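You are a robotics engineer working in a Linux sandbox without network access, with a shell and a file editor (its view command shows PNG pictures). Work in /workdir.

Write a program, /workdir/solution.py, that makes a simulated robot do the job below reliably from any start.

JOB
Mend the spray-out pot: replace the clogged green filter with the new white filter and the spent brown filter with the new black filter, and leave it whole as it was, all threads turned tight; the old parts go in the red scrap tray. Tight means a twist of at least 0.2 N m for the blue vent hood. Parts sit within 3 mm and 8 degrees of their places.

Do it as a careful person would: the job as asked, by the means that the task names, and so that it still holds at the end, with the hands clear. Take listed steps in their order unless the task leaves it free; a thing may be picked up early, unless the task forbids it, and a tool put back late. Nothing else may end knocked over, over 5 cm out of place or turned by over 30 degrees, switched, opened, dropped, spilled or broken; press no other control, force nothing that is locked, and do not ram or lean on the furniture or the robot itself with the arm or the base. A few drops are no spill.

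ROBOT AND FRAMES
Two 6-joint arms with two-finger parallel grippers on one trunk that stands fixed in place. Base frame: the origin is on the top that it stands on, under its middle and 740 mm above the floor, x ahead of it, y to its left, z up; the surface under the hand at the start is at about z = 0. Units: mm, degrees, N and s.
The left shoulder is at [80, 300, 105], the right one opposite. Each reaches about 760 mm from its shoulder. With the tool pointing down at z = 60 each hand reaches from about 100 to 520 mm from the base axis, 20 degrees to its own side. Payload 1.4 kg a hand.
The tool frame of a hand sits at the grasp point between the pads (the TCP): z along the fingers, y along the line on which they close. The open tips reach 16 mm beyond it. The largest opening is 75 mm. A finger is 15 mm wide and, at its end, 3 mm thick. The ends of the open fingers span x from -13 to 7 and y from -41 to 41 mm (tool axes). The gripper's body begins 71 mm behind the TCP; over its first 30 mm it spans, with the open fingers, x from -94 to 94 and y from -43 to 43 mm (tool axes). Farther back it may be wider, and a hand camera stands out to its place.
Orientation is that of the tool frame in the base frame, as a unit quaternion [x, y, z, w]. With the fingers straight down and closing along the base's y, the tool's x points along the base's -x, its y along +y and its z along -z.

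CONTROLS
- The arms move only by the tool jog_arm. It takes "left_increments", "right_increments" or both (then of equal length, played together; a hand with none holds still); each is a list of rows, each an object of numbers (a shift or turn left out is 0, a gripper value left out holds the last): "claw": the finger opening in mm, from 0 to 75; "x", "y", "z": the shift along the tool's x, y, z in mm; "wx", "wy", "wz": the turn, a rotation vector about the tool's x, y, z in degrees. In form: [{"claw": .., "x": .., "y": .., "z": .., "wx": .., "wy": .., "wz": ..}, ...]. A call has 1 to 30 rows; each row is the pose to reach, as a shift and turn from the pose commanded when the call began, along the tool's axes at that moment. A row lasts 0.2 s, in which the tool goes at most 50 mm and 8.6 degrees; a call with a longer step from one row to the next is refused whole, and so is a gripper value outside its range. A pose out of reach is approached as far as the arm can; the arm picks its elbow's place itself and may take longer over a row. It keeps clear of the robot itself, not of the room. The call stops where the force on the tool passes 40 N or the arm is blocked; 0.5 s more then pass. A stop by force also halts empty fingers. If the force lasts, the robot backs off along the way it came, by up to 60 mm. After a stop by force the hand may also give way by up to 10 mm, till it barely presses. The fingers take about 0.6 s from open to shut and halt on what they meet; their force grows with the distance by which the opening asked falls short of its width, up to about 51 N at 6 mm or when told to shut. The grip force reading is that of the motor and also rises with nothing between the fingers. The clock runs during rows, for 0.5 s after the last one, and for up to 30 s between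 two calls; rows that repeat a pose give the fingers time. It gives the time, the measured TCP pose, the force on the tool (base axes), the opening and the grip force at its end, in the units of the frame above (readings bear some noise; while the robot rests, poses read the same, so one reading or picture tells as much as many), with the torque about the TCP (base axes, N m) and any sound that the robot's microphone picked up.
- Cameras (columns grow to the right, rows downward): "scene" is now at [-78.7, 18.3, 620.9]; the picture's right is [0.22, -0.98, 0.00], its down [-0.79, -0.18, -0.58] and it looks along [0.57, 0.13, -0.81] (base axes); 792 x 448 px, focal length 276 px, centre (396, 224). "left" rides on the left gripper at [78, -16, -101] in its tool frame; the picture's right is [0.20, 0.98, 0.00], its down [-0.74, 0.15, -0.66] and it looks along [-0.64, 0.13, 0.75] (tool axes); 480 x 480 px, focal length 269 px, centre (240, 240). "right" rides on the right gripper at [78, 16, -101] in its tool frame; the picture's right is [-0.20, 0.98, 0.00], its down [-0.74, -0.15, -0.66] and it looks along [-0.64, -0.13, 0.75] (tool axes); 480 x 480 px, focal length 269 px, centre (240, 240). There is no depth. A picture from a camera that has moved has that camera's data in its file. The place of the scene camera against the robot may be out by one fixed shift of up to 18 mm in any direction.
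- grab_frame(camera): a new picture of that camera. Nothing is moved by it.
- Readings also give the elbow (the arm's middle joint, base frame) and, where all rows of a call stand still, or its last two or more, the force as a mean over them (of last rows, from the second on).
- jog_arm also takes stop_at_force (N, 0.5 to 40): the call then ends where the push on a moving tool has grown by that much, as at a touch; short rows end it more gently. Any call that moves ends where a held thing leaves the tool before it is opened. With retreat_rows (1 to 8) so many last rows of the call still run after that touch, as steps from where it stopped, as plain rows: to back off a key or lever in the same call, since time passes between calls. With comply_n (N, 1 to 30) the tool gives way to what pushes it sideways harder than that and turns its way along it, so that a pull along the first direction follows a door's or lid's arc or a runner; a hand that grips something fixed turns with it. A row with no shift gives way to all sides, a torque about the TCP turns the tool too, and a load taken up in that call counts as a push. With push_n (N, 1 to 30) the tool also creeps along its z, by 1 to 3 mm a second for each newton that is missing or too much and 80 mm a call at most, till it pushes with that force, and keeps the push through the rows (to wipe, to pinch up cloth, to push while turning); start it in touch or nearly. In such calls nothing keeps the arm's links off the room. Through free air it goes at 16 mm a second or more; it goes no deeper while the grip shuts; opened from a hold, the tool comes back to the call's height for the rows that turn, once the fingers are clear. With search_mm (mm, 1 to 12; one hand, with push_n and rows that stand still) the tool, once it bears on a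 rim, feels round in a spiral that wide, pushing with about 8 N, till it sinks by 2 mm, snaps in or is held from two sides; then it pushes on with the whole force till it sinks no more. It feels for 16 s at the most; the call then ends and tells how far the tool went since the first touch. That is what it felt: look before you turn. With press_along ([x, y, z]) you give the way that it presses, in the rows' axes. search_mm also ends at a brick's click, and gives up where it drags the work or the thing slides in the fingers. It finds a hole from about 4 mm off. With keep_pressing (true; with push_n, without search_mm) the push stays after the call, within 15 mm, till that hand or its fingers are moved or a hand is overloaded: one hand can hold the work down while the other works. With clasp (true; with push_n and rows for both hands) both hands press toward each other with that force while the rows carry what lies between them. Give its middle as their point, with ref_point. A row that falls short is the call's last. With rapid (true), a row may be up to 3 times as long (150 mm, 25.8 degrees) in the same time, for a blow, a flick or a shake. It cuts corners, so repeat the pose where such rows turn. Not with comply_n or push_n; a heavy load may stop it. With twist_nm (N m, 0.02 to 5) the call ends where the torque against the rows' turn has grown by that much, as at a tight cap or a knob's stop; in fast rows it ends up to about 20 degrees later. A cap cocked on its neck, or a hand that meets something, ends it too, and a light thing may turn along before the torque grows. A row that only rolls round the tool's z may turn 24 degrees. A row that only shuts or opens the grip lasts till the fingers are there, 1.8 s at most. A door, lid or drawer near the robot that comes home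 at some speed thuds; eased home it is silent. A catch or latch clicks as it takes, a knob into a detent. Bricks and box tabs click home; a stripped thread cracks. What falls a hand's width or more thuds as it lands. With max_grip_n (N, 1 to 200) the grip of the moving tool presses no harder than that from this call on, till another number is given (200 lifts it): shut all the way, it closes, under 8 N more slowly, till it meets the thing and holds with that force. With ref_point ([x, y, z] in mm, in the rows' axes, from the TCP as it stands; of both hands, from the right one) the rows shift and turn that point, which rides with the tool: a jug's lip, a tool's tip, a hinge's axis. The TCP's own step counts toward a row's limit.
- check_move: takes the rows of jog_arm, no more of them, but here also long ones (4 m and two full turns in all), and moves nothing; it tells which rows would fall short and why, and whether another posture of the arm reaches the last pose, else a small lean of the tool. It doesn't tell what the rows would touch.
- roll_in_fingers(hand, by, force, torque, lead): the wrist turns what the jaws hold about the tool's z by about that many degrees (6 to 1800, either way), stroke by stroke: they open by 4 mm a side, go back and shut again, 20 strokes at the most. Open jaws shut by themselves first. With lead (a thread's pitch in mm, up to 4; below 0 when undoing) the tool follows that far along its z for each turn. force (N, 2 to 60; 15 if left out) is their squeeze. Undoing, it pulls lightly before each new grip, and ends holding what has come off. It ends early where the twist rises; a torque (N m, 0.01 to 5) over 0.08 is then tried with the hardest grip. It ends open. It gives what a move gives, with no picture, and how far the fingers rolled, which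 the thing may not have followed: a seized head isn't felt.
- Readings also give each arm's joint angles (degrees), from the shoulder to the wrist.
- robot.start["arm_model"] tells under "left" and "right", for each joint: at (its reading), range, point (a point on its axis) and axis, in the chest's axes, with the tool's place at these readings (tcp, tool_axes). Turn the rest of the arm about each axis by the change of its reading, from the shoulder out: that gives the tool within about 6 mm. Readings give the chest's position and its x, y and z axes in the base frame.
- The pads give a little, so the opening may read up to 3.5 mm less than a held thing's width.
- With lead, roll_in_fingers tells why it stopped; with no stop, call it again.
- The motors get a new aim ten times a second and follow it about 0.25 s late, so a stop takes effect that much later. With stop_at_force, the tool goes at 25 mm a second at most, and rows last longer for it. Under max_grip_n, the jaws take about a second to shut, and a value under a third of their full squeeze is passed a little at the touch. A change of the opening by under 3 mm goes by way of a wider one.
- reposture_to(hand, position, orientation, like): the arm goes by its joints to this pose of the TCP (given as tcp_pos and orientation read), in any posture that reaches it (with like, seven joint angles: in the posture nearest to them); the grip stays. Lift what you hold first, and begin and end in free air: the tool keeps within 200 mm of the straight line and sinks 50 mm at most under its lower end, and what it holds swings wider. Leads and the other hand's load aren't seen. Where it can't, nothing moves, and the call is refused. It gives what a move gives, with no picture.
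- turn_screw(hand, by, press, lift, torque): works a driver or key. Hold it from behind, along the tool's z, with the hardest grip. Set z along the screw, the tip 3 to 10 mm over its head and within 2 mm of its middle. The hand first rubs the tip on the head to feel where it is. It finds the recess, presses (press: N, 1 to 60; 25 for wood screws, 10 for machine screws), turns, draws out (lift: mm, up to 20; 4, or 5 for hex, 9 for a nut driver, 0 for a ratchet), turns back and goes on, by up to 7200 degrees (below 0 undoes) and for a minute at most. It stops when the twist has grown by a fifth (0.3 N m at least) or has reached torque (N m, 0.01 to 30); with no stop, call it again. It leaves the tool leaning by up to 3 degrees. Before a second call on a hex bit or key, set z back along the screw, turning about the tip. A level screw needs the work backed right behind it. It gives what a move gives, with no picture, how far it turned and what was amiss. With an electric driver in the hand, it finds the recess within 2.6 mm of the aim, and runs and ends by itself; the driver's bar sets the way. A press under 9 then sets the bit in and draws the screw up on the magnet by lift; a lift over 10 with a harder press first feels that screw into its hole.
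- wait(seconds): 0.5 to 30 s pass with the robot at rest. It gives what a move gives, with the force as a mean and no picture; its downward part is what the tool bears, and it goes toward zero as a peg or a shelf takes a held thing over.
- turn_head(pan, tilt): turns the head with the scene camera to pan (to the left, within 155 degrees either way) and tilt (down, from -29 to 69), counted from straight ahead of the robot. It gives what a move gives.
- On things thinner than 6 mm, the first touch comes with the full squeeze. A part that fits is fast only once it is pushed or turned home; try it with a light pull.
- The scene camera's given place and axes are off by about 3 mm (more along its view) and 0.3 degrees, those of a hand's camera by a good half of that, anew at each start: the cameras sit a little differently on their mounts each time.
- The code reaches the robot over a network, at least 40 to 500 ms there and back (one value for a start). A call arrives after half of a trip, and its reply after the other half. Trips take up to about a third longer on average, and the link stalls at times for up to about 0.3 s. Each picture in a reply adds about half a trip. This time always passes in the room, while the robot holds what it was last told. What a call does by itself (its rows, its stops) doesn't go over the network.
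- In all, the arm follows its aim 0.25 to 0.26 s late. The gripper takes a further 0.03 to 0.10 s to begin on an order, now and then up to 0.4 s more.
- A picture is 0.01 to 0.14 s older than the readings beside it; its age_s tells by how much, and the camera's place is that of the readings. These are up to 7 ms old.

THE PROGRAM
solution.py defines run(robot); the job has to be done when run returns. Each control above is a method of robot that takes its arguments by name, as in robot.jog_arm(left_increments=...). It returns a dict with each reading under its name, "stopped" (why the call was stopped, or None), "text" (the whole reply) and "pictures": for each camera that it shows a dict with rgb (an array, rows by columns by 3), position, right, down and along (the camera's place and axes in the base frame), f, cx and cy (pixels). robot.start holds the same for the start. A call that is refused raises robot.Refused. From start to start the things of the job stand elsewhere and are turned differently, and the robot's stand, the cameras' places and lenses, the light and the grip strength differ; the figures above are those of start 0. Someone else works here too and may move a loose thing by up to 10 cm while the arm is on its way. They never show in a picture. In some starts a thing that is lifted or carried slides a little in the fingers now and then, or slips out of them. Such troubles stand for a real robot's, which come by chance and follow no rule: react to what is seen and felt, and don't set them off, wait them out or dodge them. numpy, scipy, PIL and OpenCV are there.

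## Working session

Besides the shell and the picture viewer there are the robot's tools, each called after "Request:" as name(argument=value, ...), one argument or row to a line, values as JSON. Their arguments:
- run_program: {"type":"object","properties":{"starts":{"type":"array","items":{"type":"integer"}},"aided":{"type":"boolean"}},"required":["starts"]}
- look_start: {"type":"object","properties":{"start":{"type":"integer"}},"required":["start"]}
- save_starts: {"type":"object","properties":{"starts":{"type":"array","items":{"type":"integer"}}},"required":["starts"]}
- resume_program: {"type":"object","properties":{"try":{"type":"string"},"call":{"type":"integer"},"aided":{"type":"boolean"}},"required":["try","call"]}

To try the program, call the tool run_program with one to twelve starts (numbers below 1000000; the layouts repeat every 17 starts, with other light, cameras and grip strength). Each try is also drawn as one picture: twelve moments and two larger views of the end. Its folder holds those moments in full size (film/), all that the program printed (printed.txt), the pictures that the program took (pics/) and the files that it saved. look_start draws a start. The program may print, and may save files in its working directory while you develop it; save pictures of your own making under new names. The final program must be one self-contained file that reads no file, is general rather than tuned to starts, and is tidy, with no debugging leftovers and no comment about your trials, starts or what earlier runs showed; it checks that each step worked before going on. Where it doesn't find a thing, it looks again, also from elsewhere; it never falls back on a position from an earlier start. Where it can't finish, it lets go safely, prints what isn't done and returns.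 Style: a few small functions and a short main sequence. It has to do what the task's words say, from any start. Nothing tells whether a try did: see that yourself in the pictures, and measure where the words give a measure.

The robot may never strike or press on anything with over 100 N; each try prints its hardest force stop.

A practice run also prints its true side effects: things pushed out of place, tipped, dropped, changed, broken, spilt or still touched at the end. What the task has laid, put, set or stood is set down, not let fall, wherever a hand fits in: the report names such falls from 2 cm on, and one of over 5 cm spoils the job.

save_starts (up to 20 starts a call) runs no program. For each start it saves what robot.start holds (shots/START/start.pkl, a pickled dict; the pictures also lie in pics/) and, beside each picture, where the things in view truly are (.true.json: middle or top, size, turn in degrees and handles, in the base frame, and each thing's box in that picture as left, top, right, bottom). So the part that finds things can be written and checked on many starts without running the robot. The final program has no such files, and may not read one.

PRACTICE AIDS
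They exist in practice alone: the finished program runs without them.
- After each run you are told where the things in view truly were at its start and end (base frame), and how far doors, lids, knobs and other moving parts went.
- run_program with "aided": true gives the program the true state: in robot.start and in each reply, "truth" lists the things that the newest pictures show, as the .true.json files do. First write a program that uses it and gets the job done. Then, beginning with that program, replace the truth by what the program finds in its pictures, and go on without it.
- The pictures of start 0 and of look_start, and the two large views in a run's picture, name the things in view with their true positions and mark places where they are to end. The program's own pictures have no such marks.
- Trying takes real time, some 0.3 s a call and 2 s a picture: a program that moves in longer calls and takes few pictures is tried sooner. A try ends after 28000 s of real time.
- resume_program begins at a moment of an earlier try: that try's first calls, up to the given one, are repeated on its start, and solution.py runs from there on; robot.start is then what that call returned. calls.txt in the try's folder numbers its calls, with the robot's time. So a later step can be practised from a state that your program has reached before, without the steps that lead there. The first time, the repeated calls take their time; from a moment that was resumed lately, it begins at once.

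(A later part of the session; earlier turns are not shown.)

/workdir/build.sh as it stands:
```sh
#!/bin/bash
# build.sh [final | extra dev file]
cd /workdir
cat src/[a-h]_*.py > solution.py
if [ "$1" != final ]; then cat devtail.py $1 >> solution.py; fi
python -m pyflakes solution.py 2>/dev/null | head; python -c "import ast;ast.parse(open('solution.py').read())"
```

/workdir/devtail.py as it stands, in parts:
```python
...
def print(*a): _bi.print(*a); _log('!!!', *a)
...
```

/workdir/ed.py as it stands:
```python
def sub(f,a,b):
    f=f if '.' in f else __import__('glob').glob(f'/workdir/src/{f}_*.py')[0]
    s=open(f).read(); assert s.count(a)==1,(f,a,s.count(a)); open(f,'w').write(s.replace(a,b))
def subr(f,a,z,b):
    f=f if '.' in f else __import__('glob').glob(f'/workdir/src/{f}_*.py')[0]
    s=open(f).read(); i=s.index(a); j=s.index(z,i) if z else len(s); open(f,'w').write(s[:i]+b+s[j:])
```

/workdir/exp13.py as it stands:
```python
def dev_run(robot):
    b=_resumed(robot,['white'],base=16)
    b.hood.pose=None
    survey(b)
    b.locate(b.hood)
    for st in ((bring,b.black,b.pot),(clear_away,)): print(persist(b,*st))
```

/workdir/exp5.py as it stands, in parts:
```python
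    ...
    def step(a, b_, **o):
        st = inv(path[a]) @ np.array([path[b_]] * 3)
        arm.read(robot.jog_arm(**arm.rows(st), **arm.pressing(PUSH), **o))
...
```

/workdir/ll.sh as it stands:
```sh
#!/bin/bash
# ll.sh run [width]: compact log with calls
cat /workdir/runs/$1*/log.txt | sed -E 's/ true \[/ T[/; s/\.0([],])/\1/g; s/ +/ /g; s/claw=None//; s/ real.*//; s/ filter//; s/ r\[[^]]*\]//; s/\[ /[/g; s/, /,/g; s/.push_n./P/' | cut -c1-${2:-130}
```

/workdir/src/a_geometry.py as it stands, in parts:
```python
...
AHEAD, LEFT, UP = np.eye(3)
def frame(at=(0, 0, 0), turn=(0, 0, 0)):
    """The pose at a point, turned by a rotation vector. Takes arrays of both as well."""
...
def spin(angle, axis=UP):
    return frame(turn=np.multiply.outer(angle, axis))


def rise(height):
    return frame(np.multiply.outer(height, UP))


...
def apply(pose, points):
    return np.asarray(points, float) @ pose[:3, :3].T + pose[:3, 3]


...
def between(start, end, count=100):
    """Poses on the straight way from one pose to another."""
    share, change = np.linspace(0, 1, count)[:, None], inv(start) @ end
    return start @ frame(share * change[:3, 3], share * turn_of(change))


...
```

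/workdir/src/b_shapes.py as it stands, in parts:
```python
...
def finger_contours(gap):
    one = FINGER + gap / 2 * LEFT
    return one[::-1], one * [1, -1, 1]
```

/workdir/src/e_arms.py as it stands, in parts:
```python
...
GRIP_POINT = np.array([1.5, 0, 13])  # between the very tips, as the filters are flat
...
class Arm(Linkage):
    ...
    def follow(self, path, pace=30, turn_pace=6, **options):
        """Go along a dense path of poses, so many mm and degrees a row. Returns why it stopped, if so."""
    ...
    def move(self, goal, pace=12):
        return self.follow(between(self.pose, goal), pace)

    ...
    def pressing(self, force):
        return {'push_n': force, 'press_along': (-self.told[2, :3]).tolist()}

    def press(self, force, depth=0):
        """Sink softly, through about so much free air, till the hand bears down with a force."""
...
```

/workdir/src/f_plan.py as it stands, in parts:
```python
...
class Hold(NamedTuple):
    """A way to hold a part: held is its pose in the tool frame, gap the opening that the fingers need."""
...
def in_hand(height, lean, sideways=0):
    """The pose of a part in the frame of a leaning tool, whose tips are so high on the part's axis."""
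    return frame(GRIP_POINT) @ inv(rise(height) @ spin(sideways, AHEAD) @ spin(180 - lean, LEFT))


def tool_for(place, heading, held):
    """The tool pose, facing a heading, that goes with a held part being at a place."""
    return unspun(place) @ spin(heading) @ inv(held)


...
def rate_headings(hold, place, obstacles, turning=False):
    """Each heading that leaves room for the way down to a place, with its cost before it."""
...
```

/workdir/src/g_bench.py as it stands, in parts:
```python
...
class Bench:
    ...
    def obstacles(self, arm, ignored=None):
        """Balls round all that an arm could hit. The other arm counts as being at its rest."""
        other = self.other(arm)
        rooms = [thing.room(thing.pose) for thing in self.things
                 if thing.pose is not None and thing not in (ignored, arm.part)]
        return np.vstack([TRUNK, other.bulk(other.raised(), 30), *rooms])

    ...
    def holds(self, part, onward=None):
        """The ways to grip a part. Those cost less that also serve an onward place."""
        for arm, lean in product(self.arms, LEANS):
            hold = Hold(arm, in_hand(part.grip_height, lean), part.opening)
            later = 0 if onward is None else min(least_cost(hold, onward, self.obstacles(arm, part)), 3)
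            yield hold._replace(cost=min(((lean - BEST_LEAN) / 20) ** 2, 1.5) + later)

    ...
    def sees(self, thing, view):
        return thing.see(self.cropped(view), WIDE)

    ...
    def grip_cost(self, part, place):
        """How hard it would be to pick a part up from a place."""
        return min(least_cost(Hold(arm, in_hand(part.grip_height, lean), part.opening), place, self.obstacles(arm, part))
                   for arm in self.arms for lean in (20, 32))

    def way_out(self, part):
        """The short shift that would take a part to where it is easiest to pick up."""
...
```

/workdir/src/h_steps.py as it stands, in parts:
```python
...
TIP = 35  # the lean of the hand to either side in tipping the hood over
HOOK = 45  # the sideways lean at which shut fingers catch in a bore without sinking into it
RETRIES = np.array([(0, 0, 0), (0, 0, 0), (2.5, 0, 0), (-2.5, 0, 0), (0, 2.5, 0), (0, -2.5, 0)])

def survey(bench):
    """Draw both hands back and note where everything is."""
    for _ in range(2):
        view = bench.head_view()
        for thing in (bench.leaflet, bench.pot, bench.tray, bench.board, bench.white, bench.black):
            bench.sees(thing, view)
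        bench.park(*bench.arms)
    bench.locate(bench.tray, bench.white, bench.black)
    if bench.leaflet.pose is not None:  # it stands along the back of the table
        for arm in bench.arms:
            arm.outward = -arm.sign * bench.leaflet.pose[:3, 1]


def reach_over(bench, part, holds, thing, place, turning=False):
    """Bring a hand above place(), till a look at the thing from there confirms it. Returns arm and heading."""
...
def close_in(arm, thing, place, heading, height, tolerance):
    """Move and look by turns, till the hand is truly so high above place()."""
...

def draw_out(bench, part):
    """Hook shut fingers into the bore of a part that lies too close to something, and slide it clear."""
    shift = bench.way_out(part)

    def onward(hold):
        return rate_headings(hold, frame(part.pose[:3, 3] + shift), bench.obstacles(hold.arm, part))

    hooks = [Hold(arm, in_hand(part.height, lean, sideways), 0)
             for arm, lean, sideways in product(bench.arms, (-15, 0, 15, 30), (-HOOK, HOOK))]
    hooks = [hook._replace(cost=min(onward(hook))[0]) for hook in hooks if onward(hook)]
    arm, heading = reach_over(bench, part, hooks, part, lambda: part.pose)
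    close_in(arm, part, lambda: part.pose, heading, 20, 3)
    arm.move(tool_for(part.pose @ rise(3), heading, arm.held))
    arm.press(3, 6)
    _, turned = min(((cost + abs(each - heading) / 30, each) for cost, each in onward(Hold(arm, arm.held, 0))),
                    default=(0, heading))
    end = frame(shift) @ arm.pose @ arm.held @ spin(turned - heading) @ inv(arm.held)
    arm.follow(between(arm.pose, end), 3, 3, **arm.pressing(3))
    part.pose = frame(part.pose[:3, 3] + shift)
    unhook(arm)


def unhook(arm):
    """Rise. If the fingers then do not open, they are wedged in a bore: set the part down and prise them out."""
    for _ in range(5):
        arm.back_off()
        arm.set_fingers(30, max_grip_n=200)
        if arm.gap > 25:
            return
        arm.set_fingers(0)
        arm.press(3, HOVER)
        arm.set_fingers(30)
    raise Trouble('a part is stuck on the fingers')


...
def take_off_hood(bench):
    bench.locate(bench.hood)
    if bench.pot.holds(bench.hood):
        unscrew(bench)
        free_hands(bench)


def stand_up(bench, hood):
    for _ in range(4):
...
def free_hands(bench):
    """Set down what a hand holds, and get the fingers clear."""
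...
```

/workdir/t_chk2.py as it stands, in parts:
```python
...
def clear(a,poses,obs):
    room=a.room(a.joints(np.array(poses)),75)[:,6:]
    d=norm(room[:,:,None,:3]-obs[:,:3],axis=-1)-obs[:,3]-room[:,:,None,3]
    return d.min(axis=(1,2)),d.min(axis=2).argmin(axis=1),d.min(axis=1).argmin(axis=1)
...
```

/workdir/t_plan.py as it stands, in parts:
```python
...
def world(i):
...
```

```bash
cd /workdir; python - <<'E'
from ed import *
subr('h','def draw_out(','def unhook','''def draw_out(bench, part):
    """Hook shut fingers into the bore of a part that lies too close to something, and slide it clear."""
    shift = bench.way_out(part)

    def onward(hook):
        return rate_headings(hook, frame(part.pose[:3, 3] + shift), bench.obstacles(hook.arm, part))

    hooks = [Hold(arm, under_corner(part.height, lean, sideways), 0)
             for arm, lean, sideways in product(bench.arms, (-30, -15, 15, 30), (-45, -30, 30, 45))]
    hooks = [hook._replace(cost=min(onward(hook))[0]) for hook in hooks if onward(hook)]
    arm, heading = reach_over(bench, part, hooks, part, lambda: part.pose)
    close_in(arm, part, lambda: part.pose, heading, 20, 3)
    hook_in(arm, part, heading)
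    _, turned = min(((cost + abs(each - heading) / 30, each) for cost, each in onward(Hold(arm, arm.held, 0))),
                    default=(0, heading))
    end = frame(shift) @ arm.pose @ arm.held @ spin(turned - heading) @ inv(arm.held)
    arm.follow(between(arm.pose, end), 3, 3, **arm.pressing(3))
    part.pose = frame(part.pose[:3, 3] + shift)
    unhook(arm)


def hook_in(arm, part, heading):
    """Dip the lower corner of the tips into the bore, and draw the other one in after it."""
    arm.move(tool_for(part.pose @ rise(4), heading, arm.held))
    arm.press(3, 6)
    across = apply(spin(heading), np.copysign(10, arm.held[0, 2]) * AHEAD)
    arm.follow(between(arm.pose, frame(across) @ arm.pose), 1, **arm.pressing(3))


''')
sub('f','def tool_for(','''def under_corner(height, lean, sideways):
    """Likewise, with the lowest corner of the shut fingers there."""
    held, corners = in_hand(height, lean, sideways), np.vstack(finger_contours(0))
    return frame(corners[(corners @ held[:3, 2]).argmin()] - GRIP_POINT) @ held


def tool_for(''')
sub('h','''HOOK = 45  # the sideways lean at which shut fingers catch in a bore without sinking into it
''','')
sub('h','''        for thing in (bench.leaflet, bench.pot, bench.tray, bench.board, bench.white, bench.black):
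            bench.sees(thing, view)
''','''        for thing in (*bench.things, bench.board):
            if not bench.pot.holds(thing):
                bench.sees(thing, view)
''')
sub('h','''                free_hands(bench)
            step(''','''                free_hands(bench)
            if attempt in (3, 5):
                survey(bench)
            step(''')
E
export OMP_NUM_THREADS=1 OPENBLAS_NUM_THREADS=1; cat > t_tmp.py <<'E'
from t_plan import *
np.set_printoptions(precision=1,suppress=True,linewidth=220)
for lean in (15,-15,30):
    h=under_corner(16,lean,30); t=tool_for(frame(),0,h); print(lean,h[0,2].round(2),apply(t,np.vstack(finger_contours(0)))[[3,4,7,8]].round(1).tolist())
b,s=world(16); b.pot.parts=[]; b.hood.pose=frame((110,-124,0)); b.white.pose=None
p=b.black
for pose in (frame((127,208,5),(-8.3,13.7,0)),frame((118,214,8),(-8.3,13.7,0)),frame((121,221,0)),frame((112,228,0)),frame((140,210,0)),frame((222,238,0))):
    p.pose=pose; shift=b.way_out(p)
    def onward(hook): return rate_headings(hook, frame(p.pose[:3, 3] + shift), b.obstacles(hook.arm, p))
    ch=[]
    for arm,lean,side in product(b.arms,(-30,-15,15,30),(-45,-30,30,45)):
        h=Hold(arm,under_corner(16,lean,side),0); o=onward(h)
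        if o: ch+=[(float(round(c+min(o)[0],1)),arm.side[0],lean,side,round(hd)) for c,hd in rate_headings(h,p.pose,b.obstacles(arm,p))]
    print(pose[:2,3],shift[:2],round(b.grip_cost(p,frame(pose[:3,3]+shift)),1),len(ch),sorted(ch)[:6])
E
python t_tmp.py
```

```text
15 -0.22 [[1.7, 2.2, 16.5], [13.6, 0.2, 19.9], [13.6, 0.2, 19.9], [1.7, 2.2, 16.5]]
-15 0.22 [[-12.3, -1.3, 18.2], [-0.0, 0.0, 16.0], [-0.0, 0.0, 16.0], [-12.3, -1.3, 18.2]]
30 -0.43 [[1.8, 1.9, 16.9], [12.3, -1.5, 22.8], [12.3, -1.5, 22.8], [1.8, 1.9, 16.9]]
[127. 208.] [ 39.  -22.5] 0.5 18 [(0.5, 'l', 15, 45, -24), (0.6, 'l', 30, 30, -9), (0.8, 'l', 15, 30, -24), (0.9, 'l', 30, 30, 6), (1.3, 'l', 15, 30, -9), (1.7, 'l', -15, 45, -54)]
[118. 214.] [ 39.  -22.5] 0.5 16 [(0.5, 'l', 15, 30, -11), (1.2, 'l', 15, 45, -26), (1.5, 'l', 15, 30, -26), (1.5, 'l', 30, 30, 4), (1.7, 'l', 30, 30, -11), (2.3, 'l', 15, 30, 4)]
[121. 221.] [ 39.  -22.5] 0.6 16 [(3.1, 'r', 30, 45, 23), (3.3, 'r', 30, 30, 38), (3.5, 'r', 15, 45, 8), (3.6, 'r', 30, 30, 23), (3.9, 'r', 30, 30, 53), (4.0, 'l', -15, 30, -52)]
[112. 228.] [ 39.  -22.5] 2.1 5 [(4.9, 'r', 15, 45, 9), (5.1, 'r', 30, 45, 39), (5.4, 'r', 30, 45, 24), (5.5, 'r', 30, 30, 39), (7.2, 'r', 15, 45, -6)]
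[140. 210.] [ 22.5 -39. ] 0.4 29 [(0.2, 'l', 15, 30, -18), (0.6, 'l', -15, 30, -48), (0.8, 'l', 15, 30, -3), (1.3, 'l', 30, 30, -3), (2.5, 'l', -15, 30, -33), (2.5, 'r', 30, 30, 21)]
[222. 238.] [-22.5  39. ] 0.4 3 [(3.1, 'l', -15, -30, 54), (3.1, 'l', -15, -30, 69), (4.9, 'l', -30, -30, 84)]
```

```bash
cd /workdir; ./build.sh exp13.py
```

```text
(no output)
```

Request:
resume_program(
  try="038_start611",
  call=168,
)

```text
start 611: the program ran to its end; ended at 646 s after 129 calls; force stops 0; side effects: none; picture: runs/041_start611/film.png
truly, at the start (base frame, mm): spray-out pot middle [248.0, -90.0, 71.0], turned -68.0 degrees; white filter middle [168.0, 70.0, 17.0], turned 128.0 degrees; black filter middle [127.0, 208.0, 13.0], turned -162.0 degrees; blue vent hood middle [262.0, -125.0, 121.0], turned -68.0 degrees; scrap tray top [413.0, -321.0, 4.0], turned -81.0 degrees; red scrap tray middle [413.0, -321.0, 11.0], turned -81.0 degrees; red bead middle [619.0, -382.0, 7.0], turned -44.0 degrees; spray-out pot leaflet middle [438.0, 77.0, 133.0], turned -39.0 degrees; filter board middle [103.0, 110.0, 7.0], turned -48.0 degrees
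truly, at the end (base frame, mm): spray-out pot middle [248.0, -90.0, 71.0], turned -67.0 degrees; white filter middle [262.0, -124.0, 114.0], turned 113.0 degrees; black filter middle [261.0, -124.0, 130.0], turned 159.0 degrees; blue vent hood middle [113.0, -124.0, 23.0], turned 68.0 degrees; clogged green filter middle [407.0, -284.0, 12.0], turned -154.0 degrees; spent brown filter middle [419.0, -359.0, 12.0], turned -152.0 degrees; scrap tray top [413.0, -321.0, 4.0], turned -81.0 degrees; red scrap tray middle [413.0, -321.0, 11.0], turned -81.0 degrees; spray-out pot leaflet middle [438.0, 77.0, 133.0], turned -39.0 degrees; filter board middle [102.0, 110.0, 7.0], turned -48.0 degrees; red bead middle [619.0, -382.0, 7.0], turned -44.0 degrees
there is no room for a hand with the black filter
there is no room for a hand with the black filter
there is no room for a hand with the black filter
True
True
```

```bash
cd /workdir; ./ll.sh 041 150 | awk '/bring \[.black/{f=1} /put_on_post/{if(f)exit} f' | grep -vE "^ check" | head -50
```

```text
== bring ['black','pot'] #8
== pick_up ['black'] #8
== draw_out ['black'] #8
 #9 t402 l n2 claw=0 p[269.8 300.2 210. ] e[-0.3 -0.4 -0.4] F[0.9,-0.7,1.5] T[0.03,0.01,-0.02] g0.0 
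 #11 t408 l n21  p[129.4 205.9 99.3] e[0.4 -0.7 2.2] F[-0.6,0.2,0.6] T[0.07,0.05,-0.05] g0.0 
 approach left lean 15 side 30 heading -11 rel 45 to [121.9 209.1 4.8]
 v6 #12 black m=0.76 [126.7 209.3 3.3] t[-8.5 13.5] h-1 tones [-126. 1. 6.] rim -42
 #14 t415 l n4  p[134.3 203.3 92.9] e[1.6 -0.4 -1.4] F[-0.6,1.2,-1.3] T[-0.03,0.04,0.06] g0.0 
 approach left lean 15 side 45 heading -24 rel 30 to [126.7 209.3 3.3]
 v7 #15 black m=0.77 [126.8 209.5 5.2] t[-7.8 13.9] h-1 tones [-126. 2. 5.] rim -50
 #17 t419 l n4  p[132.7 205. 55.7] e[-0.2 1.4 1.6] F[0.2,1.5,1.5] T[0.04,0.01,0.02] g0.0 
 v8 #18 black m=0.75 [127.4 208.6 5.6] t[-7.5 13.8] h-1 tones [-133. 1. 3.] rim -65
 #19 t420 l n1  p[133.9 202.3 54.6] e[0.4 -0.1 0.2] F[-0.8,2.4,-0.3] T[0.02,0.03,0.04] g0.0 
 v9 #20 black m=0.75 [127.7 208.7 5.8] t[-7.6 13.9] h-1 tones [-133. 0. 4.] rim -58
 #21 t422 l n2  p[134.2 202.4 37.8] e[-0.6 -0.7 -0.7] F[-0.6,0,0.5] T[0.03,0.02,0.03] g0.0 
 #22 t424 l n7  {P: 3} p[134.6 204.5 34.1] e[0.4 2.1 -3.7] F[-2.2,0.6,2.7] T[0.04,0.07,0.04] g0.0 
 #23 t426 l n10  {P: 3} p[129.5 209. 32.8] e[4.1 0.5 -1.3] F[0.9,-4.3,7.7] T[0.01,0.02,-0.05] g0.0 
 #24 t430 l n15  {P: 3} p[163. 184.8 18.5] e[-4.1 -2. -14.6] F[-0.3,-0.5,1.8] T[0.05,0,0.05] g0.0 
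 #25 t432 l n10  p[163.9 184. 94.2] e[0.9 -0.8 -1.9] F[-0.5,-0.7,-1.4] T[-0.04,0.02,-0.03] g0.0 
 #26 t434 l n2 claw=30 {'max_grip_n': 200} p[164. 184. 95.] e[0.1 -0. 0.8] F[0.2,-0.5,-1.4] T[-0.02,-0.04,0.01] g30.0 
 #27 t435 l n2 claw=64 p[164.1 184.1 95.3] e[0.1 0.1 0.3] F[-0.9,-0.9,-0.8] T[-0.04,-0.04,0.01] g64.0 
 #29 t439 l n12  p[160.4 181.9 87. ] e[-0.6 -1.2 0.8] F[1,-1.8,2.1] T[0.01,0.06,-0.05] g64.0 
 approach left lean 36 side 0 heading 28 rel 75 to [166.6 186.2 5.8]
 v10 #30 black m=0.70 [125.5 216.5 6.1] t[-7.4 12.8] h-1 tones [-131. 2. 6.] rim -30
!!! there is no room for a hand with the black
== free_hands [] #30
 #31 t443 l n2 claw=75 p[160.6 182.7 86.5] e[0.2 0.8 -0.5] F[-0.3,-2.4,0.9] T[-0.04,0.04,0.01] g75.0 
== bring ['black','pot'] #31
== pick_up ['black'] #31
== draw_out ['black'] #31
 #32 t445 l n2 claw=0 p[160.4 182.9 86.4] e[-0.2 0.2 -0.1] F[0.4,1.9,-1.6] T[-0.01,0.03,-0.02] g0.0 
 #34 t449 l n11  p[132.1 210.5 96.4] e[0.7 0.3 -0.6] F[0,1.8,-0.1] T[-0.03,-0.08,0.03] g0.0 
 approach left lean 15 side 45 heading -22 rel 30 to [125.5 216.5 6.1]
 v11 #35 black m=0.75 [125.9 212. 5.1] t[-7.4 13.8] h-1 tones [-131. 2. 4.] rim -62
 #37 t452 l n4  p[132.3 206. 54.9] e[0. 0.3 1. ] F[-0.9,0.8,-0.1] T[0.09,-0.04,0.03] g0.0 
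 v12 #38 black m=0.77 [127.9 210.9 5.1] t[-7.2 13.8] h-1 tones [-140. 2. 5.] rim -68
 #39 t454 l n2  p[134.5 204.5 38.2] e[-0.7 -0.6 0.5] F[-0.4,0.1,1.9] T[0.05,-0.04,-0.02] g0.0 
 #40 t456 l n7  {P: 3} p[134.5 207.2 33.9] e[-0. 2.7 -4.3] F[0.1,-1.2,3.7] T[-0.01,0.01,0.01] g0.0 
 #41 t459 l n11  {P: 3} p[129.5 210.2 33.3] e[4.3 -0.7 -0.6] F[1.9,-0.9,2.2] T[0.01,-0.04,-0.04] g0.0 
 #42 t462 l n15  {P: 3} p[161.6 185.9 19.2] e[-5.3 -2.1 -14.5] F[-0.7,1.6,-0.1] T[-0.03,0.02,0.06] g0.0 
 #43 t465 l n10  p[163.3 185.4 93.8] e[1.7 -0.5 -2.1] F[0.6,-0.4,-2.3] T[-0.06,0.05,0.01] g0.0 
 #44 t466 l n2 claw=30 {'max_grip_n': 200} p[163.5 185.3 95. ] e[0.2 -0.1 1.2] F[-0.2,-2.9,-0.4] T[-0.01,-0.01,-0.01] g30.0 
 #45 t468 l n2 claw=64 p[163.6 185.8 95. ] e[0.1 0.5 -0. ] F[0.2,-2.3,0.6] T[0.04,-0.03,0.03] g64.0 
 #47 t471 l n12  p[158.9 184.7 85.9] e[-2.3 -0.6 0.4] F[0.2,-2.5,0.8] T[0.02,0.05,0.04] g64.0 
 approach left lean 36 side 0 heading 29 rel 75 to [166.9 188.4 5.1]
 v13 #48 black m=0.62 [127.4 224.5 1.4] t[0.9 2.5] h0 tones [-132. 1. 4.] rim -39
!!! there is no room for a hand with the black
== free_hands [] #48
 #49 t475 l n2 claw=75 p[158.7 185.2 85.7] e[-0.2 0.5 -0.2] F[0.6,-0.8,-1.2] T[0.01,0.02,-0.01] g75.0 
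== bring ['black','pot'] #49
```

```bash
cd /workdir; ./ll.sh 041 150 | awk '/#49 /{f=1} /put_on_post/{if(f)exit} f' | grep -E "approach|P: 3|==|!!!|black m|claw=30" | head -60; echo; for r in 031_start492 031_start526 031_start475 033; do echo $r; ./ll.sh $r 150 | grep -B6 -A1 "P: 3" | grep -E "approach|P: 3"; done
```

```text
== bring ['black','pot'] #49
== pick_up ['black'] #49
== draw_out ['black'] #49
 approach left lean 15 side 30 heading -18 rel 30 to [127.4 224.5 1.4]
 v14 #53 black m=0.66 [127.7 219.9 0.4] t[1.1 3.1] h0 tones [-125. 3. 4.] rim -58
 v15 #56 black m=0.65 [129. 218.8 0.9] t[1.5 3.3] h0 tones [-133. 2. 2.] rim -66
 v16 #58 black m=0.64 [129.4 218.9 1. ] t[1.5 3.4] h0 tones [-138. 1. 2.] rim -67
 #60 t489 l n7  {P: 3} p[132. 212.1 31.6] e[0.2 2.2 -5.2] F[-1.3,-2,2.4] T[-0.06,-0.04,0.06] g0.0 
 #61 t491 l n11  {P: 3} p[125.4 215.9 30.6] e[2.9 0.7 -1. ] F[1.5,0.1,3.1] T[0.02,-0.06,-0.08] g0.0 
 #62 t495 l n15  {P: 3} p[157.2 203.2 29.6] e[-5.9 9.9 -1.1] F[-1.5,-1.6,6.2] T[0.07,0.02,0.07] g0.0 
 #64 t498 l n2 claw=30 {'max_grip_n': 200} p[158.9 195.1 87.7] e[-0.7 0.2 0.4] F[1.2,-0.8,0.6] T[-0.03,-0.01,-0.01] g30.0 
 approach left lean 0 side 0 heading -134 rel -90 to [168.4 196.4 1. ]
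 v17 #70 black m=0.64 [156.3 200.2 -3.9] t[-0.2 0.6] h0 tones [-103. 2. 4.] rim -24
 approach right lean 36 side 0 heading 94 rel 15 to [156.3 200.2 -3.9]
 v18 #76 NO black m=0.04 None 
 v19 #77 NO black m=0.04 None 
 v20 #78 NO black m=0.25 None 
 v21 #80 black m=0.52 [154.4 211.2 -0.4] t[-2.3 2.5] h-0 tones [-76. -0. 7.] rim -16
 approach left lean 0 side 0 heading -103 rel -60 to [154.4 211.2 -0.4]
 v22 #83 black m=0.64 [158.3 198.7 -3.6] t[-0.6 0.8] h0 tones [-100. 1. 6.] rim -15
 v23 #86 black m=0.62 [158.6 200.6 -2.7] t[-0.2 2.1] h-0 tones [-141. 3. 1.] rim -44
 v24 #88 black m=0.61 [158.7 201.4 -3.6] t[-0. 1.1] h-0 tones [-161. 5. -1.] rim -57
== put_down ['pot'] #90
!!! there is no room for a hand with the black
== free_hands [] #90
== put_down ['free spot'] #91
 approach left lean 0 side -0 heading -90 rel -15 to [120. 80. 0.]
 v26 #94 held black m=0.57 [119.5 81. 65.1] t[-0.5 -1.1] h-90 tones [-144. 2. 2.] rim -60
 v27 #101 black m=0.59 [117.9 78.9 7.2] t[-0.4 1.8] h-90 tones [-129. 3. 5.] rim -41
== survey [] #101
 v28 #102 NO black m=0.26 None 
 v29 #104 black m=0.47 [112. 85.4 8.3] t[-3.5 2.5] h-89 tones [-74. -1. 8.] rim -17
== bring ['black','pot'] #104
== pick_up ['black'] #104
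 approach right lean 20 side 0 heading 82 rel 0 to [112. 85.4 8.3]
 v30 #107 black m=0.66 [101.1 109.5 21.1] t[4.2 1.2] h-89 tones [-118. 0. 5.] rim -37
 v31 #110 black m=0.67 [100. 105.9 22.8] t[4.6 1.9] h-89 tones [-222. 10. -5.] rim -92
 v32 #112 black m=0.70 [101.5 103.8 22.7] t[4.2 2. ] h-89 tones [-249. 14. -9.] rim -119
== put_down ['pot'] #114
 approach right lean 20 side 0 heading 41 rel 0 to [255.5 -127.9 132. ]
 v33 #117 held black m=0.66 [253.8 -130.3 194.6] t[-0.6 0.1] h41 tones [-219. 1. -1.] rim -86

031_start492
 #189 t372 l n7  {P: 3} p[125.8 205.3 31.9] e[-0.9 2.7 -4. ] F[-0.7,1.9,2.1] T[-0.06,0.03,0.03] g0.0 
 #190 t376 l n15  {P: 3} p[126.9 173.6 31. ] e[1.1 13.3 -0.9] F[0.9,5,3.9] T[0.06,0.07,-0.03] g0.0 
031_start526
 approach left lean -15 side 45 heading -50 rel 0 to [126.1 220.2 3.1]
 #180 t409 l n7  {P: 3} p[127.6 205.5 33.5] e[0.1 2.9 -1.4] F[-1.2,0,5.1] T[-0.1,-0.05,0.05] g0.0 
 #181 t414 l n16  {P: 3} p[128.7 171.2 32.8] e[1.1 10.7 -0.7] F[0.6,4.5,3.5] T[0.1,0.01,-0.07] g0.0 
031_start475
 approach left lean 15 side 30 heading -6 rel 45 to [126. 219.2 3.3]
 #176 t341 l n7  {P: 3} p[124.9 207.2 29. ] e[-0.9 1.3 -7.4] F[0.3,-1.1,1.1] T[0.05,-0.01,0] g0.0 
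 #178 t348 l n15  {P: 3} p[135.4 190.8 27.4] e[-12. 22.6 -1.6] F[-0.1,-5.3,19] T[-0.17,-0.31,0.01] g0.0 fell short
033
 approach left lean -15 side -45 heading 21 rel 60 to [346. 67.2 -1. ]
 #20 t452 l n7  {P: 3} p[344. 75.1 26.5] e[-0.4 -2.4 -2.9] F[0.4,0.4,4.9] T[0.1,0.03,-0.01] g0.0 
 #21 t454 l n6  {P: 3} p[344. 74.6 26.3] e[-0. -0.5 -0.2] F[0.6,0.2,4.9] T[0.06,-0.03,0.04] g0.0 
 #22 t459 l n15  {P: 3} p[344.5 115.8 24.5] e[0.5 -3.8 -1.8] F[-2.9,-2.6,4.4] T[0.02,-0.03,0.05] g0.0 
 #44 t514 l n7  {P: 3} p[341.1 112.3 25.4] e[1.4 -1. -5.1] F[-0.3,1.7,4.1] T[0.04,0.02,0.01] g0.0 
 #45 t519 l n15  {P: 3} p[308. 128.9 24. ] e[5.9 -5.9 -1.4] F[3.3,-1.5,4.2] T[0.01,0.08,0.03] g0.0 
```

```bash
cd /workdir; ls; wc -l src/*; cat build.sh; cat src/h_*.py
```

```text
__pycache__
an1.py
build.sh
dev.py
devtail.py
dv.py
ed.py
exp1.py
exp10.py
exp11.py
exp12.py
exp13.py
exp2.py
exp3.py
exp4.py
exp5.py
exp6.py
exp7.py
exp8.py
exp9.py
geo.py
geo2.py
geo3.py
kin.py
lg.py
ll.sh
lo.sh
lying.pkl
lying2.pkl
mkset.py
o1.txt
o2.txt
ovs.py
pics
runs
sep.pkl
set.pkl
shots
show.py
solution.py
src
src_old
src_prev
start0
t_black.py
t_chk.py
t_chk2.py
t_cls.py
t_col.py
t_dark.py
t_dark2.py
t_dark3.py
t_drops.py
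t_head.py
t_leaf.py
t_leaf2.py
t_ly.py
t_map.py
t_meas.py
t_off.py
t_plan.py
t_pol.py
t_potchain.py
t_potfit.py
t_potsearch.py
t_rw.py
t_scene.py
t_scene2.py
t_sep.py
t_spot.py
t_tmp.py
t_tmp2.py
t_tray.py
t_tw.py
t_white.py
t_white2.py
t_wide.py
t_worst.py
tile.py
v1.py
vis0.py
  106 src/a_geometry.py
   88 src/b_shapes.py
  153 src/c_vision.py
  253 src/d_things.py
  185 src/e_arms.py
   95 src/f_plan.py
  164 src/g_bench.py
  355 src/h_steps.py
 1399 total
#!/bin/bash
# build.sh [final | extra dev file]
cd /workdir
cat src/[a-h]_*.py > solution.py
if [ "$1" != final ]; then cat devtail.py $1 >> solution.py; fi
python -m pyflakes solution.py 2>/dev/null | head; python -c "import ast;ast.parse(open('solution.py').read())"
# ---------------------------------------------------------------- steps

UNDO, DO_UP = 1, -1
PUSH = 13  # keeps the pot from turning along with the hood
FREE_STROKES = 8  # the thread has two turns
TIGHT = 0.5  # as read, with the friction of the joints in it
TIP = 35  # the lean of the hand to either side in tipping the hood over
RETRIES = np.array([(0, 0, 0), (0, 0, 0), (2.5, 0, 0), (-2.5, 0, 0), (0, 2.5, 0), (0, -2.5, 0)])


def survey(bench):
    """Draw both hands back and note where everything is."""
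    for _ in range(2):
        view = bench.head_view()
        for thing in (*bench.things, bench.board):
            if not bench.pot.holds(thing):
                bench.sees(thing, view)
        bench.park(*bench.arms)
    bench.locate(bench.tray, bench.white, bench.black)
    if bench.leaflet.pose is not None:  # it stands along the back of the table
        for arm in bench.arms:
            arm.outward = -arm.sign * bench.leaflet.pose[:3, 1]


def reach_over(bench, part, holds, thing, place, turning=False):
    """Bring a hand above place(), till a look at the thing from there confirms it. Returns arm and heading."""
    arm = None
    for attempt in range(5):
        favoured = [hold._replace(cost=hold.cost - 2 * (hold.arm is arm)) for hold in holds]
        arm, heading = bench.approach(part, place(), favoured, turning, rough=attempt == 0)
        if not bench.sees(thing, arm.view()):
            bench.find(thing)
            continue
        if thing is bench.pot:
            arm.calibrate(thing)
        down = way_down(place(), heading, arm.held, turning)
        cramped = tightness(arm, arm.joints(down), arm.gap, bench.obstacles(arm, part)).max() > 1.5
        if apart(arm.pose, down[0]) < 30 and (attempt or not cramped) and arm.can_follow(down):
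            arm.ceiling = down[0, 2, 3]
            return arm, heading
    raise Cramped(f'no hand can get at the {thing.name}')


def close_in(arm, thing, place, heading, height, tolerance):
    """Move and look by turns, till the hand is truly so high above place()."""
    for _ in range(3):
        aimed = place()
        stopped = arm.move(rise(height) @ tool_for(aimed, heading, arm.held))
        if not thing.see(arm.view(), CLOSE) or apart(aimed, place()) > 15:
            raise Trouble(f'the {thing.name} is not where it was')
        miss = apart(arm.pose, rise(height) @ tool_for(place(), heading, arm.held))
        if stopped or miss < tolerance:
            break
    if miss > tolerance + 5:
        raise Trouble(f'the hand does not come to the {thing.name}')


def reach_round(bench, part, holds, thing, place, turning=False):
    """Set open fingers round a part at place(), going by the look of a thing. Returns arm and heading."""
    arm, heading = reach_over(bench, part, holds, thing, place, turning)
    close_in(arm, thing, place, heading, 20, 6)
    close_in(arm, thing, place, heading, 0, 3)
    return arm, heading


def get_at(bench, part, onward=None):
    """Set open fingers round a part that is to go to an onward place. Returns arm and heading."""
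    source = bench.pot if bench.pot.holds(part) else part
    screwed = source is bench.pot and part is bench.hood
    return reach_round(bench, part, list(bench.holds(part, onward)), source, lambda: part.pose, screwed)


def grip(arm, part):
    arm.set_fingers(0, max_grip_n=part.squeeze)
    if abs(arm.gap - 2 * part.radius + 1) > 5:
        raise Trouble(f'the fingers did not close on the {part.name}')


def let_go(arm, opening=75):
    arm.part = None
    arm.set_fingers(opening)
    arm.back_off()


def progress(arm, path):
    return norm(path[:, :3, :3] - arm.pose[:3, :3], axis=(1, 2)).argmin()


def strokes(bench, arm, heading, way):
    """Grip the hood again and again, and yield the path of each stroke."""
    hood, angles = bench.hood, heading + way * STROKE * np.array([0, 0.5, -0.5])
    seen = []
    for before, angle in zip([heading, *angles], angles):
        arm.follow(tool_for(hood.pose, np.linspace(before, angle, 100), arm.held))
        if not hood.see(arm.view(), CLOSE):
            raise Trouble('the hood is not where it was')
        seen.append([*hood.pose[:3, 3], *turn_of(unspun(hood.pose))])
    # The hood seems to move as the hand goes round it, so the stroke follows a curve through the three looks.
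    sweep = np.linspace(angles[2], angles[1], 101)
    curve = np.vander(sweep, 3) @ np.polyfit(angles, seen, 2)
    path = frame(curve[:, :3], curve[:, 3:]) @ spin(sweep) @ inv(arm.held)
    while True:
        close_in(arm, hood, lambda: hood.pose, sweep[0], 0, 2.5)
        path = frame(tool_for(hood.pose, sweep[0], arm.held)[:3, 3] - path[0, :3, 3]) @ path
        grip(arm, hood)
        yield path
        arm.set_fingers(hood.opening)
        arm.follow(path[progress(arm, path) + 1::-1])


def turn_briskly(arm, path, **options):
    arm.press(PUSH)
    return arm.follow(path, turn_pace=4, **arm.pressing(PUSH), **options)


def turn_tight(arm, path):
    """Do the rest of a stroke in small steps, and read the twist after each. Returns whether it is tight."""
    arm.press(PUSH)
    marks = path[progress(arm, path)::4]
    for step in inv(marks[:-1]) @ marks[1:]:
        arm.send(np.array([arm.pose @ step] * 3), **arm.pressing(PUSH))
        if arm.reply[arm.side + '_ft_torque'][2] >= TIGHT:
            return True
    return False


def unscrew(bench):
    """Turn the hood back by well over its two turns, and lift it a little to see that the pot stays."""
    pot, hood = bench.pot, bench.hood
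    arm, heading = get_at(bench, hood)
    paths = strokes(bench, arm, heading, UNDO)
    for path in islice(paths, FREE_STROKES + 1):
        turn_briskly(arm, path)
    arm.follow(next(paths)[:51])
    pot.see(arm.view(), CLOSE)
    stood = pot.pose
    pot.parts.remove(hood)
    arm.take(hood, arm.pose @ arm.held)
    arm.move(rise(25) @ arm.pose, 5)
    if not pot.see(arm.view(), CLOSE) or apart(pot.pose, stood) > 12:
        arm.press(4, 25)
        arm.part = None
        pot.parts.append(hood)
        raise Trouble('the hood is still on its thread')


def draw_out(bench, part):
    """Hook shut fingers into the bore of a part that lies too close to something, and slide it clear."""
    shift = bench.way_out(part)

    def onward(hook):
        return rate_headings(hook, frame(part.pose[:3, 3] + shift), bench.obstacles(hook.arm, part))

    hooks = [Hold(arm, under_corner(part.height, lean, sideways), 0)
             for arm, lean, sideways in product(bench.arms, (-30, -15, 15, 30), (-45, -30, 30, 45))]
    hooks = [hook._replace(cost=min(onward(hook))[0]) for hook in hooks if onward(hook)]
    arm, heading = reach_over(bench, part, hooks, part, lambda: part.pose)
    close_in(arm, part, lambda: part.pose, heading, 20, 3)
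    hook_in(arm, part, heading)
    _, turned = min(((cost + abs(each - heading) / 30, each) for cost, each in onward(Hold(arm, arm.held, 0))),
                    default=(0, heading))
    end = frame(shift) @ arm.pose @ arm.held @ spin(turned - heading) @ inv(arm.held)
    arm.follow(between(arm.pose, end), 3, 3, **arm.pressing(3))
    part.pose = frame(part.pose[:3, 3] + shift)
    unhook(arm)


def hook_in(arm, part, heading):
    """Dip the lower corner of the tips into the bore, and draw the other one in after it."""
    arm.move(tool_for(part.pose @ rise(4), heading, arm.held))
    arm.press(3, 6)
    across = apply(spin(heading), np.copysign(10, arm.held[0, 2]) * AHEAD)
    arm.follow(between(arm.pose, frame(across) @ arm.pose), 1, **arm.pressing(3))


def unhook(arm):
    """Rise. If the fingers then do not open, they are wedged in a bore: set the part down and prise them out."""
    for _ in range(5):
        arm.back_off()
        arm.set_fingers(30, max_grip_n=200)
        if arm.gap > 25:
            return
        arm.set_fingers(0)
        arm.press(3, HOVER)
        arm.set_fingers(30)
    raise Trouble('a part is stuck on the fingers')


def pick_up(bench, part, onward):
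    try:
        arm, _ = get_at(bench, part, onward)
    except Cramped:
        if bench.pot.holds(part):
            raise
        draw_out(bench, part)
        arm, _ = get_at(bench, part, onward)
    grip(arm, part)
    centred = arm.pose @ arm.held
    arm.take(part, rise(part.pose[2, 3] - centred[2, 3]) @ centred)
    bench.lose(part)
    arm.back_off()
    return arm


def put_on_post(bench, arm, part, heading):
    """Aim from just above the post and let the part sink; if it catches, lift it and aim again."""
    pot = bench.pot
    top = POST_HEIGHT - (pot.seat(part) - pot.pose)[2, 3]
    for offset in apply(spin(heading), RETRIES):
        def place():
            return frame(offset) @ pot.seat(part)

        close_in(arm, pot, place, heading, top + 20, 8)
        close_in(arm, pot, place, heading, top + 9, 4)
        arm.move(tool_for(place() @ rise(top + 4), heading, arm.held))
        arm.press(4, top + 4)
        if (arm.pose @ arm.held)[2, 3] < pot.seat(part)[2, 3] + 6:
            return pot.parts.append(part)
    raise Trouble(f'the {part.name} does not go onto the pot')


def lower(arm, place, heading):
    arm.move(rise(30) @ tool_for(frame(place[:3, 3]), heading, arm.held))
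    arm.press(4, 50)


def put_down(bench, arm, goal):
    part = arm.part
    _, heading = reach_over(bench, part, [Hold(arm, arm.held, part.opening)], goal, lambda: goal.seat(part))
    if goal is bench.pot:
        put_on_post(bench, arm, part, heading)
    else:
        lower(arm, goal.seat(part), heading)
    part.pose = arm.pose @ arm.held
    let_go(arm, 2 * part.radius + 10)
    view = arm.view()
    if not (part.see(view, CLOSE) and goal.see(view, CLOSE) and goal.holds(part)):
        bench.lose(part)
        raise Trouble(f'the {part.name} has not stayed in its place')


def tip_over(bench, hood):
    """Grip the fallen hood with the hand leaning one way, and set it down with the hand leaning the other way."""
    upward = hood.flip if hood.pose[2, 2] < -0.7 else frame()
    tilt = angle_between((hood.pose @ upward)[:3, 2], UP)
    holds = [Hold(arm, in_hand(hood.height / 2, way * (tilt - TIP)), hood.opening) for arm in bench.arms for way in (1, -1)]
    arm, _ = reach_round(bench, hood, holds, hood, lambda: hood.pose @ upward)
    grip(arm, hood)
    arm.take(hood, arm.pose @ in_hand(hood.height / 2, np.copysign(TIP, arm.held[0, 2] * (TIP - tilt))))
    bench.lose(hood)
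    arm.back_off()
    spot = bench.free_spot(arm).pose
    _, heading = bench.approach(hood, spot, [Hold(arm, arm.held, hood.opening)])
    lower(arm, spot, heading)
    let_go(arm)


def bring(bench, part, goal):
    """Take a part to the pot or the tray."""
    bench.locate(part, goal)
    if not goal.holds(part):
        put_down(bench, pick_up(bench, part, goal.seat(part)), goal)


def scrap(bench, part):
    bring(bench, part, bench.tray)
    bench.tray.keep_clear_of(part)


def take_off_hood(bench):
    bench.locate(bench.hood)
    if bench.pot.holds(bench.hood):
        unscrew(bench)
        free_hands(bench)


def stand_up(bench, hood):
    for _ in range(4):
        bench.locate(hood)
        if hood.pose[2, 2] > 0.7:
            return
        tip_over(bench, hood)
    raise Trouble('the hood does not stand up')


def screw_on(bench):
    """Put the hood on, turn it till it is tight, and see that it has gone down to its seat."""
    hood, pot = bench.hood, bench.pot
    stand_up(bench, hood)
    bring(bench, hood, pot)
    arm, heading = get_at(bench, hood)
    paths = enumerate(islice(strokes(bench, arm, heading, DO_UP), FREE_STROKES + 6))
    tight = any((count >= FREE_STROKES or turn_briskly(arm, path, twist_nm=0.4)) and turn_tight(arm, path)
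                for count, path in paths)
    arm.set_fingers(hood.opening)
    close_in(arm, pot, lambda: hood.pose, heading, 0, 6)
    arm.back_off()
    if not tight or (inv(pot.pose) @ hood.pose)[2, 3] > HOOD_SEAT + 3.5:
        take_off_hood(bench)
        raise Trouble('the hood does not run down its thread')


def free_hands(bench):
    """Set down what a hand holds, and get the fingers clear."""
    for arm in bench.arms:
        if arm.part:
            arm.back_off()
            put_down(bench, arm, bench.free_spot(arm))
        elif not arm.parked:
            let_go(arm, 75 if arm.gap > 5 else 0)


def clear_away(bench):
    free_hands(bench)
    bench.park(*bench.arms)


def empty_hands(bench):
    """The last resort: lower what a hand still holds till it rests on something, and let go."""
    for arm in bench.arms:
        if arm.part:
            arm.press(4, 250)
            let_go(arm)


def persist(bench, step, *arguments):
    """Try a step till it works, each time with the hands held differently."""
    for attempt in range(7):
        try:
            if attempt:
                free_hands(bench)
            if attempt in (3, 5):
                survey(bench)
            step(bench, *arguments)
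            return True
        except (Trouble, bench.robot.Refused) as trouble:
            print(trouble)
            bench.failures += [arm.pose for arm in bench.arms]
    return False


def run(robot):
    bench = Bench(robot)
    steps = [('find the things', survey),
             ('take the hood off', take_off_hood),
             ('scrap the brown filter', scrap, bench.brown),
             ('scrap the green filter', scrap, bench.green),
             ('fit the white filter', bring, bench.white, bench.pot),
             ('fit the black filter', bring, bench.black, bench.pot),
             ('screw the hood on tight', screw_on)]
    while steps and persist(bench, *steps[0][1:]):
        steps.pop(0)
    if not persist(bench, clear_away):
        persist(bench, empty_hands)
    print('Not done: ' + ', '.join(step[0] for step in steps) if steps else 'The pot is mended.')
```

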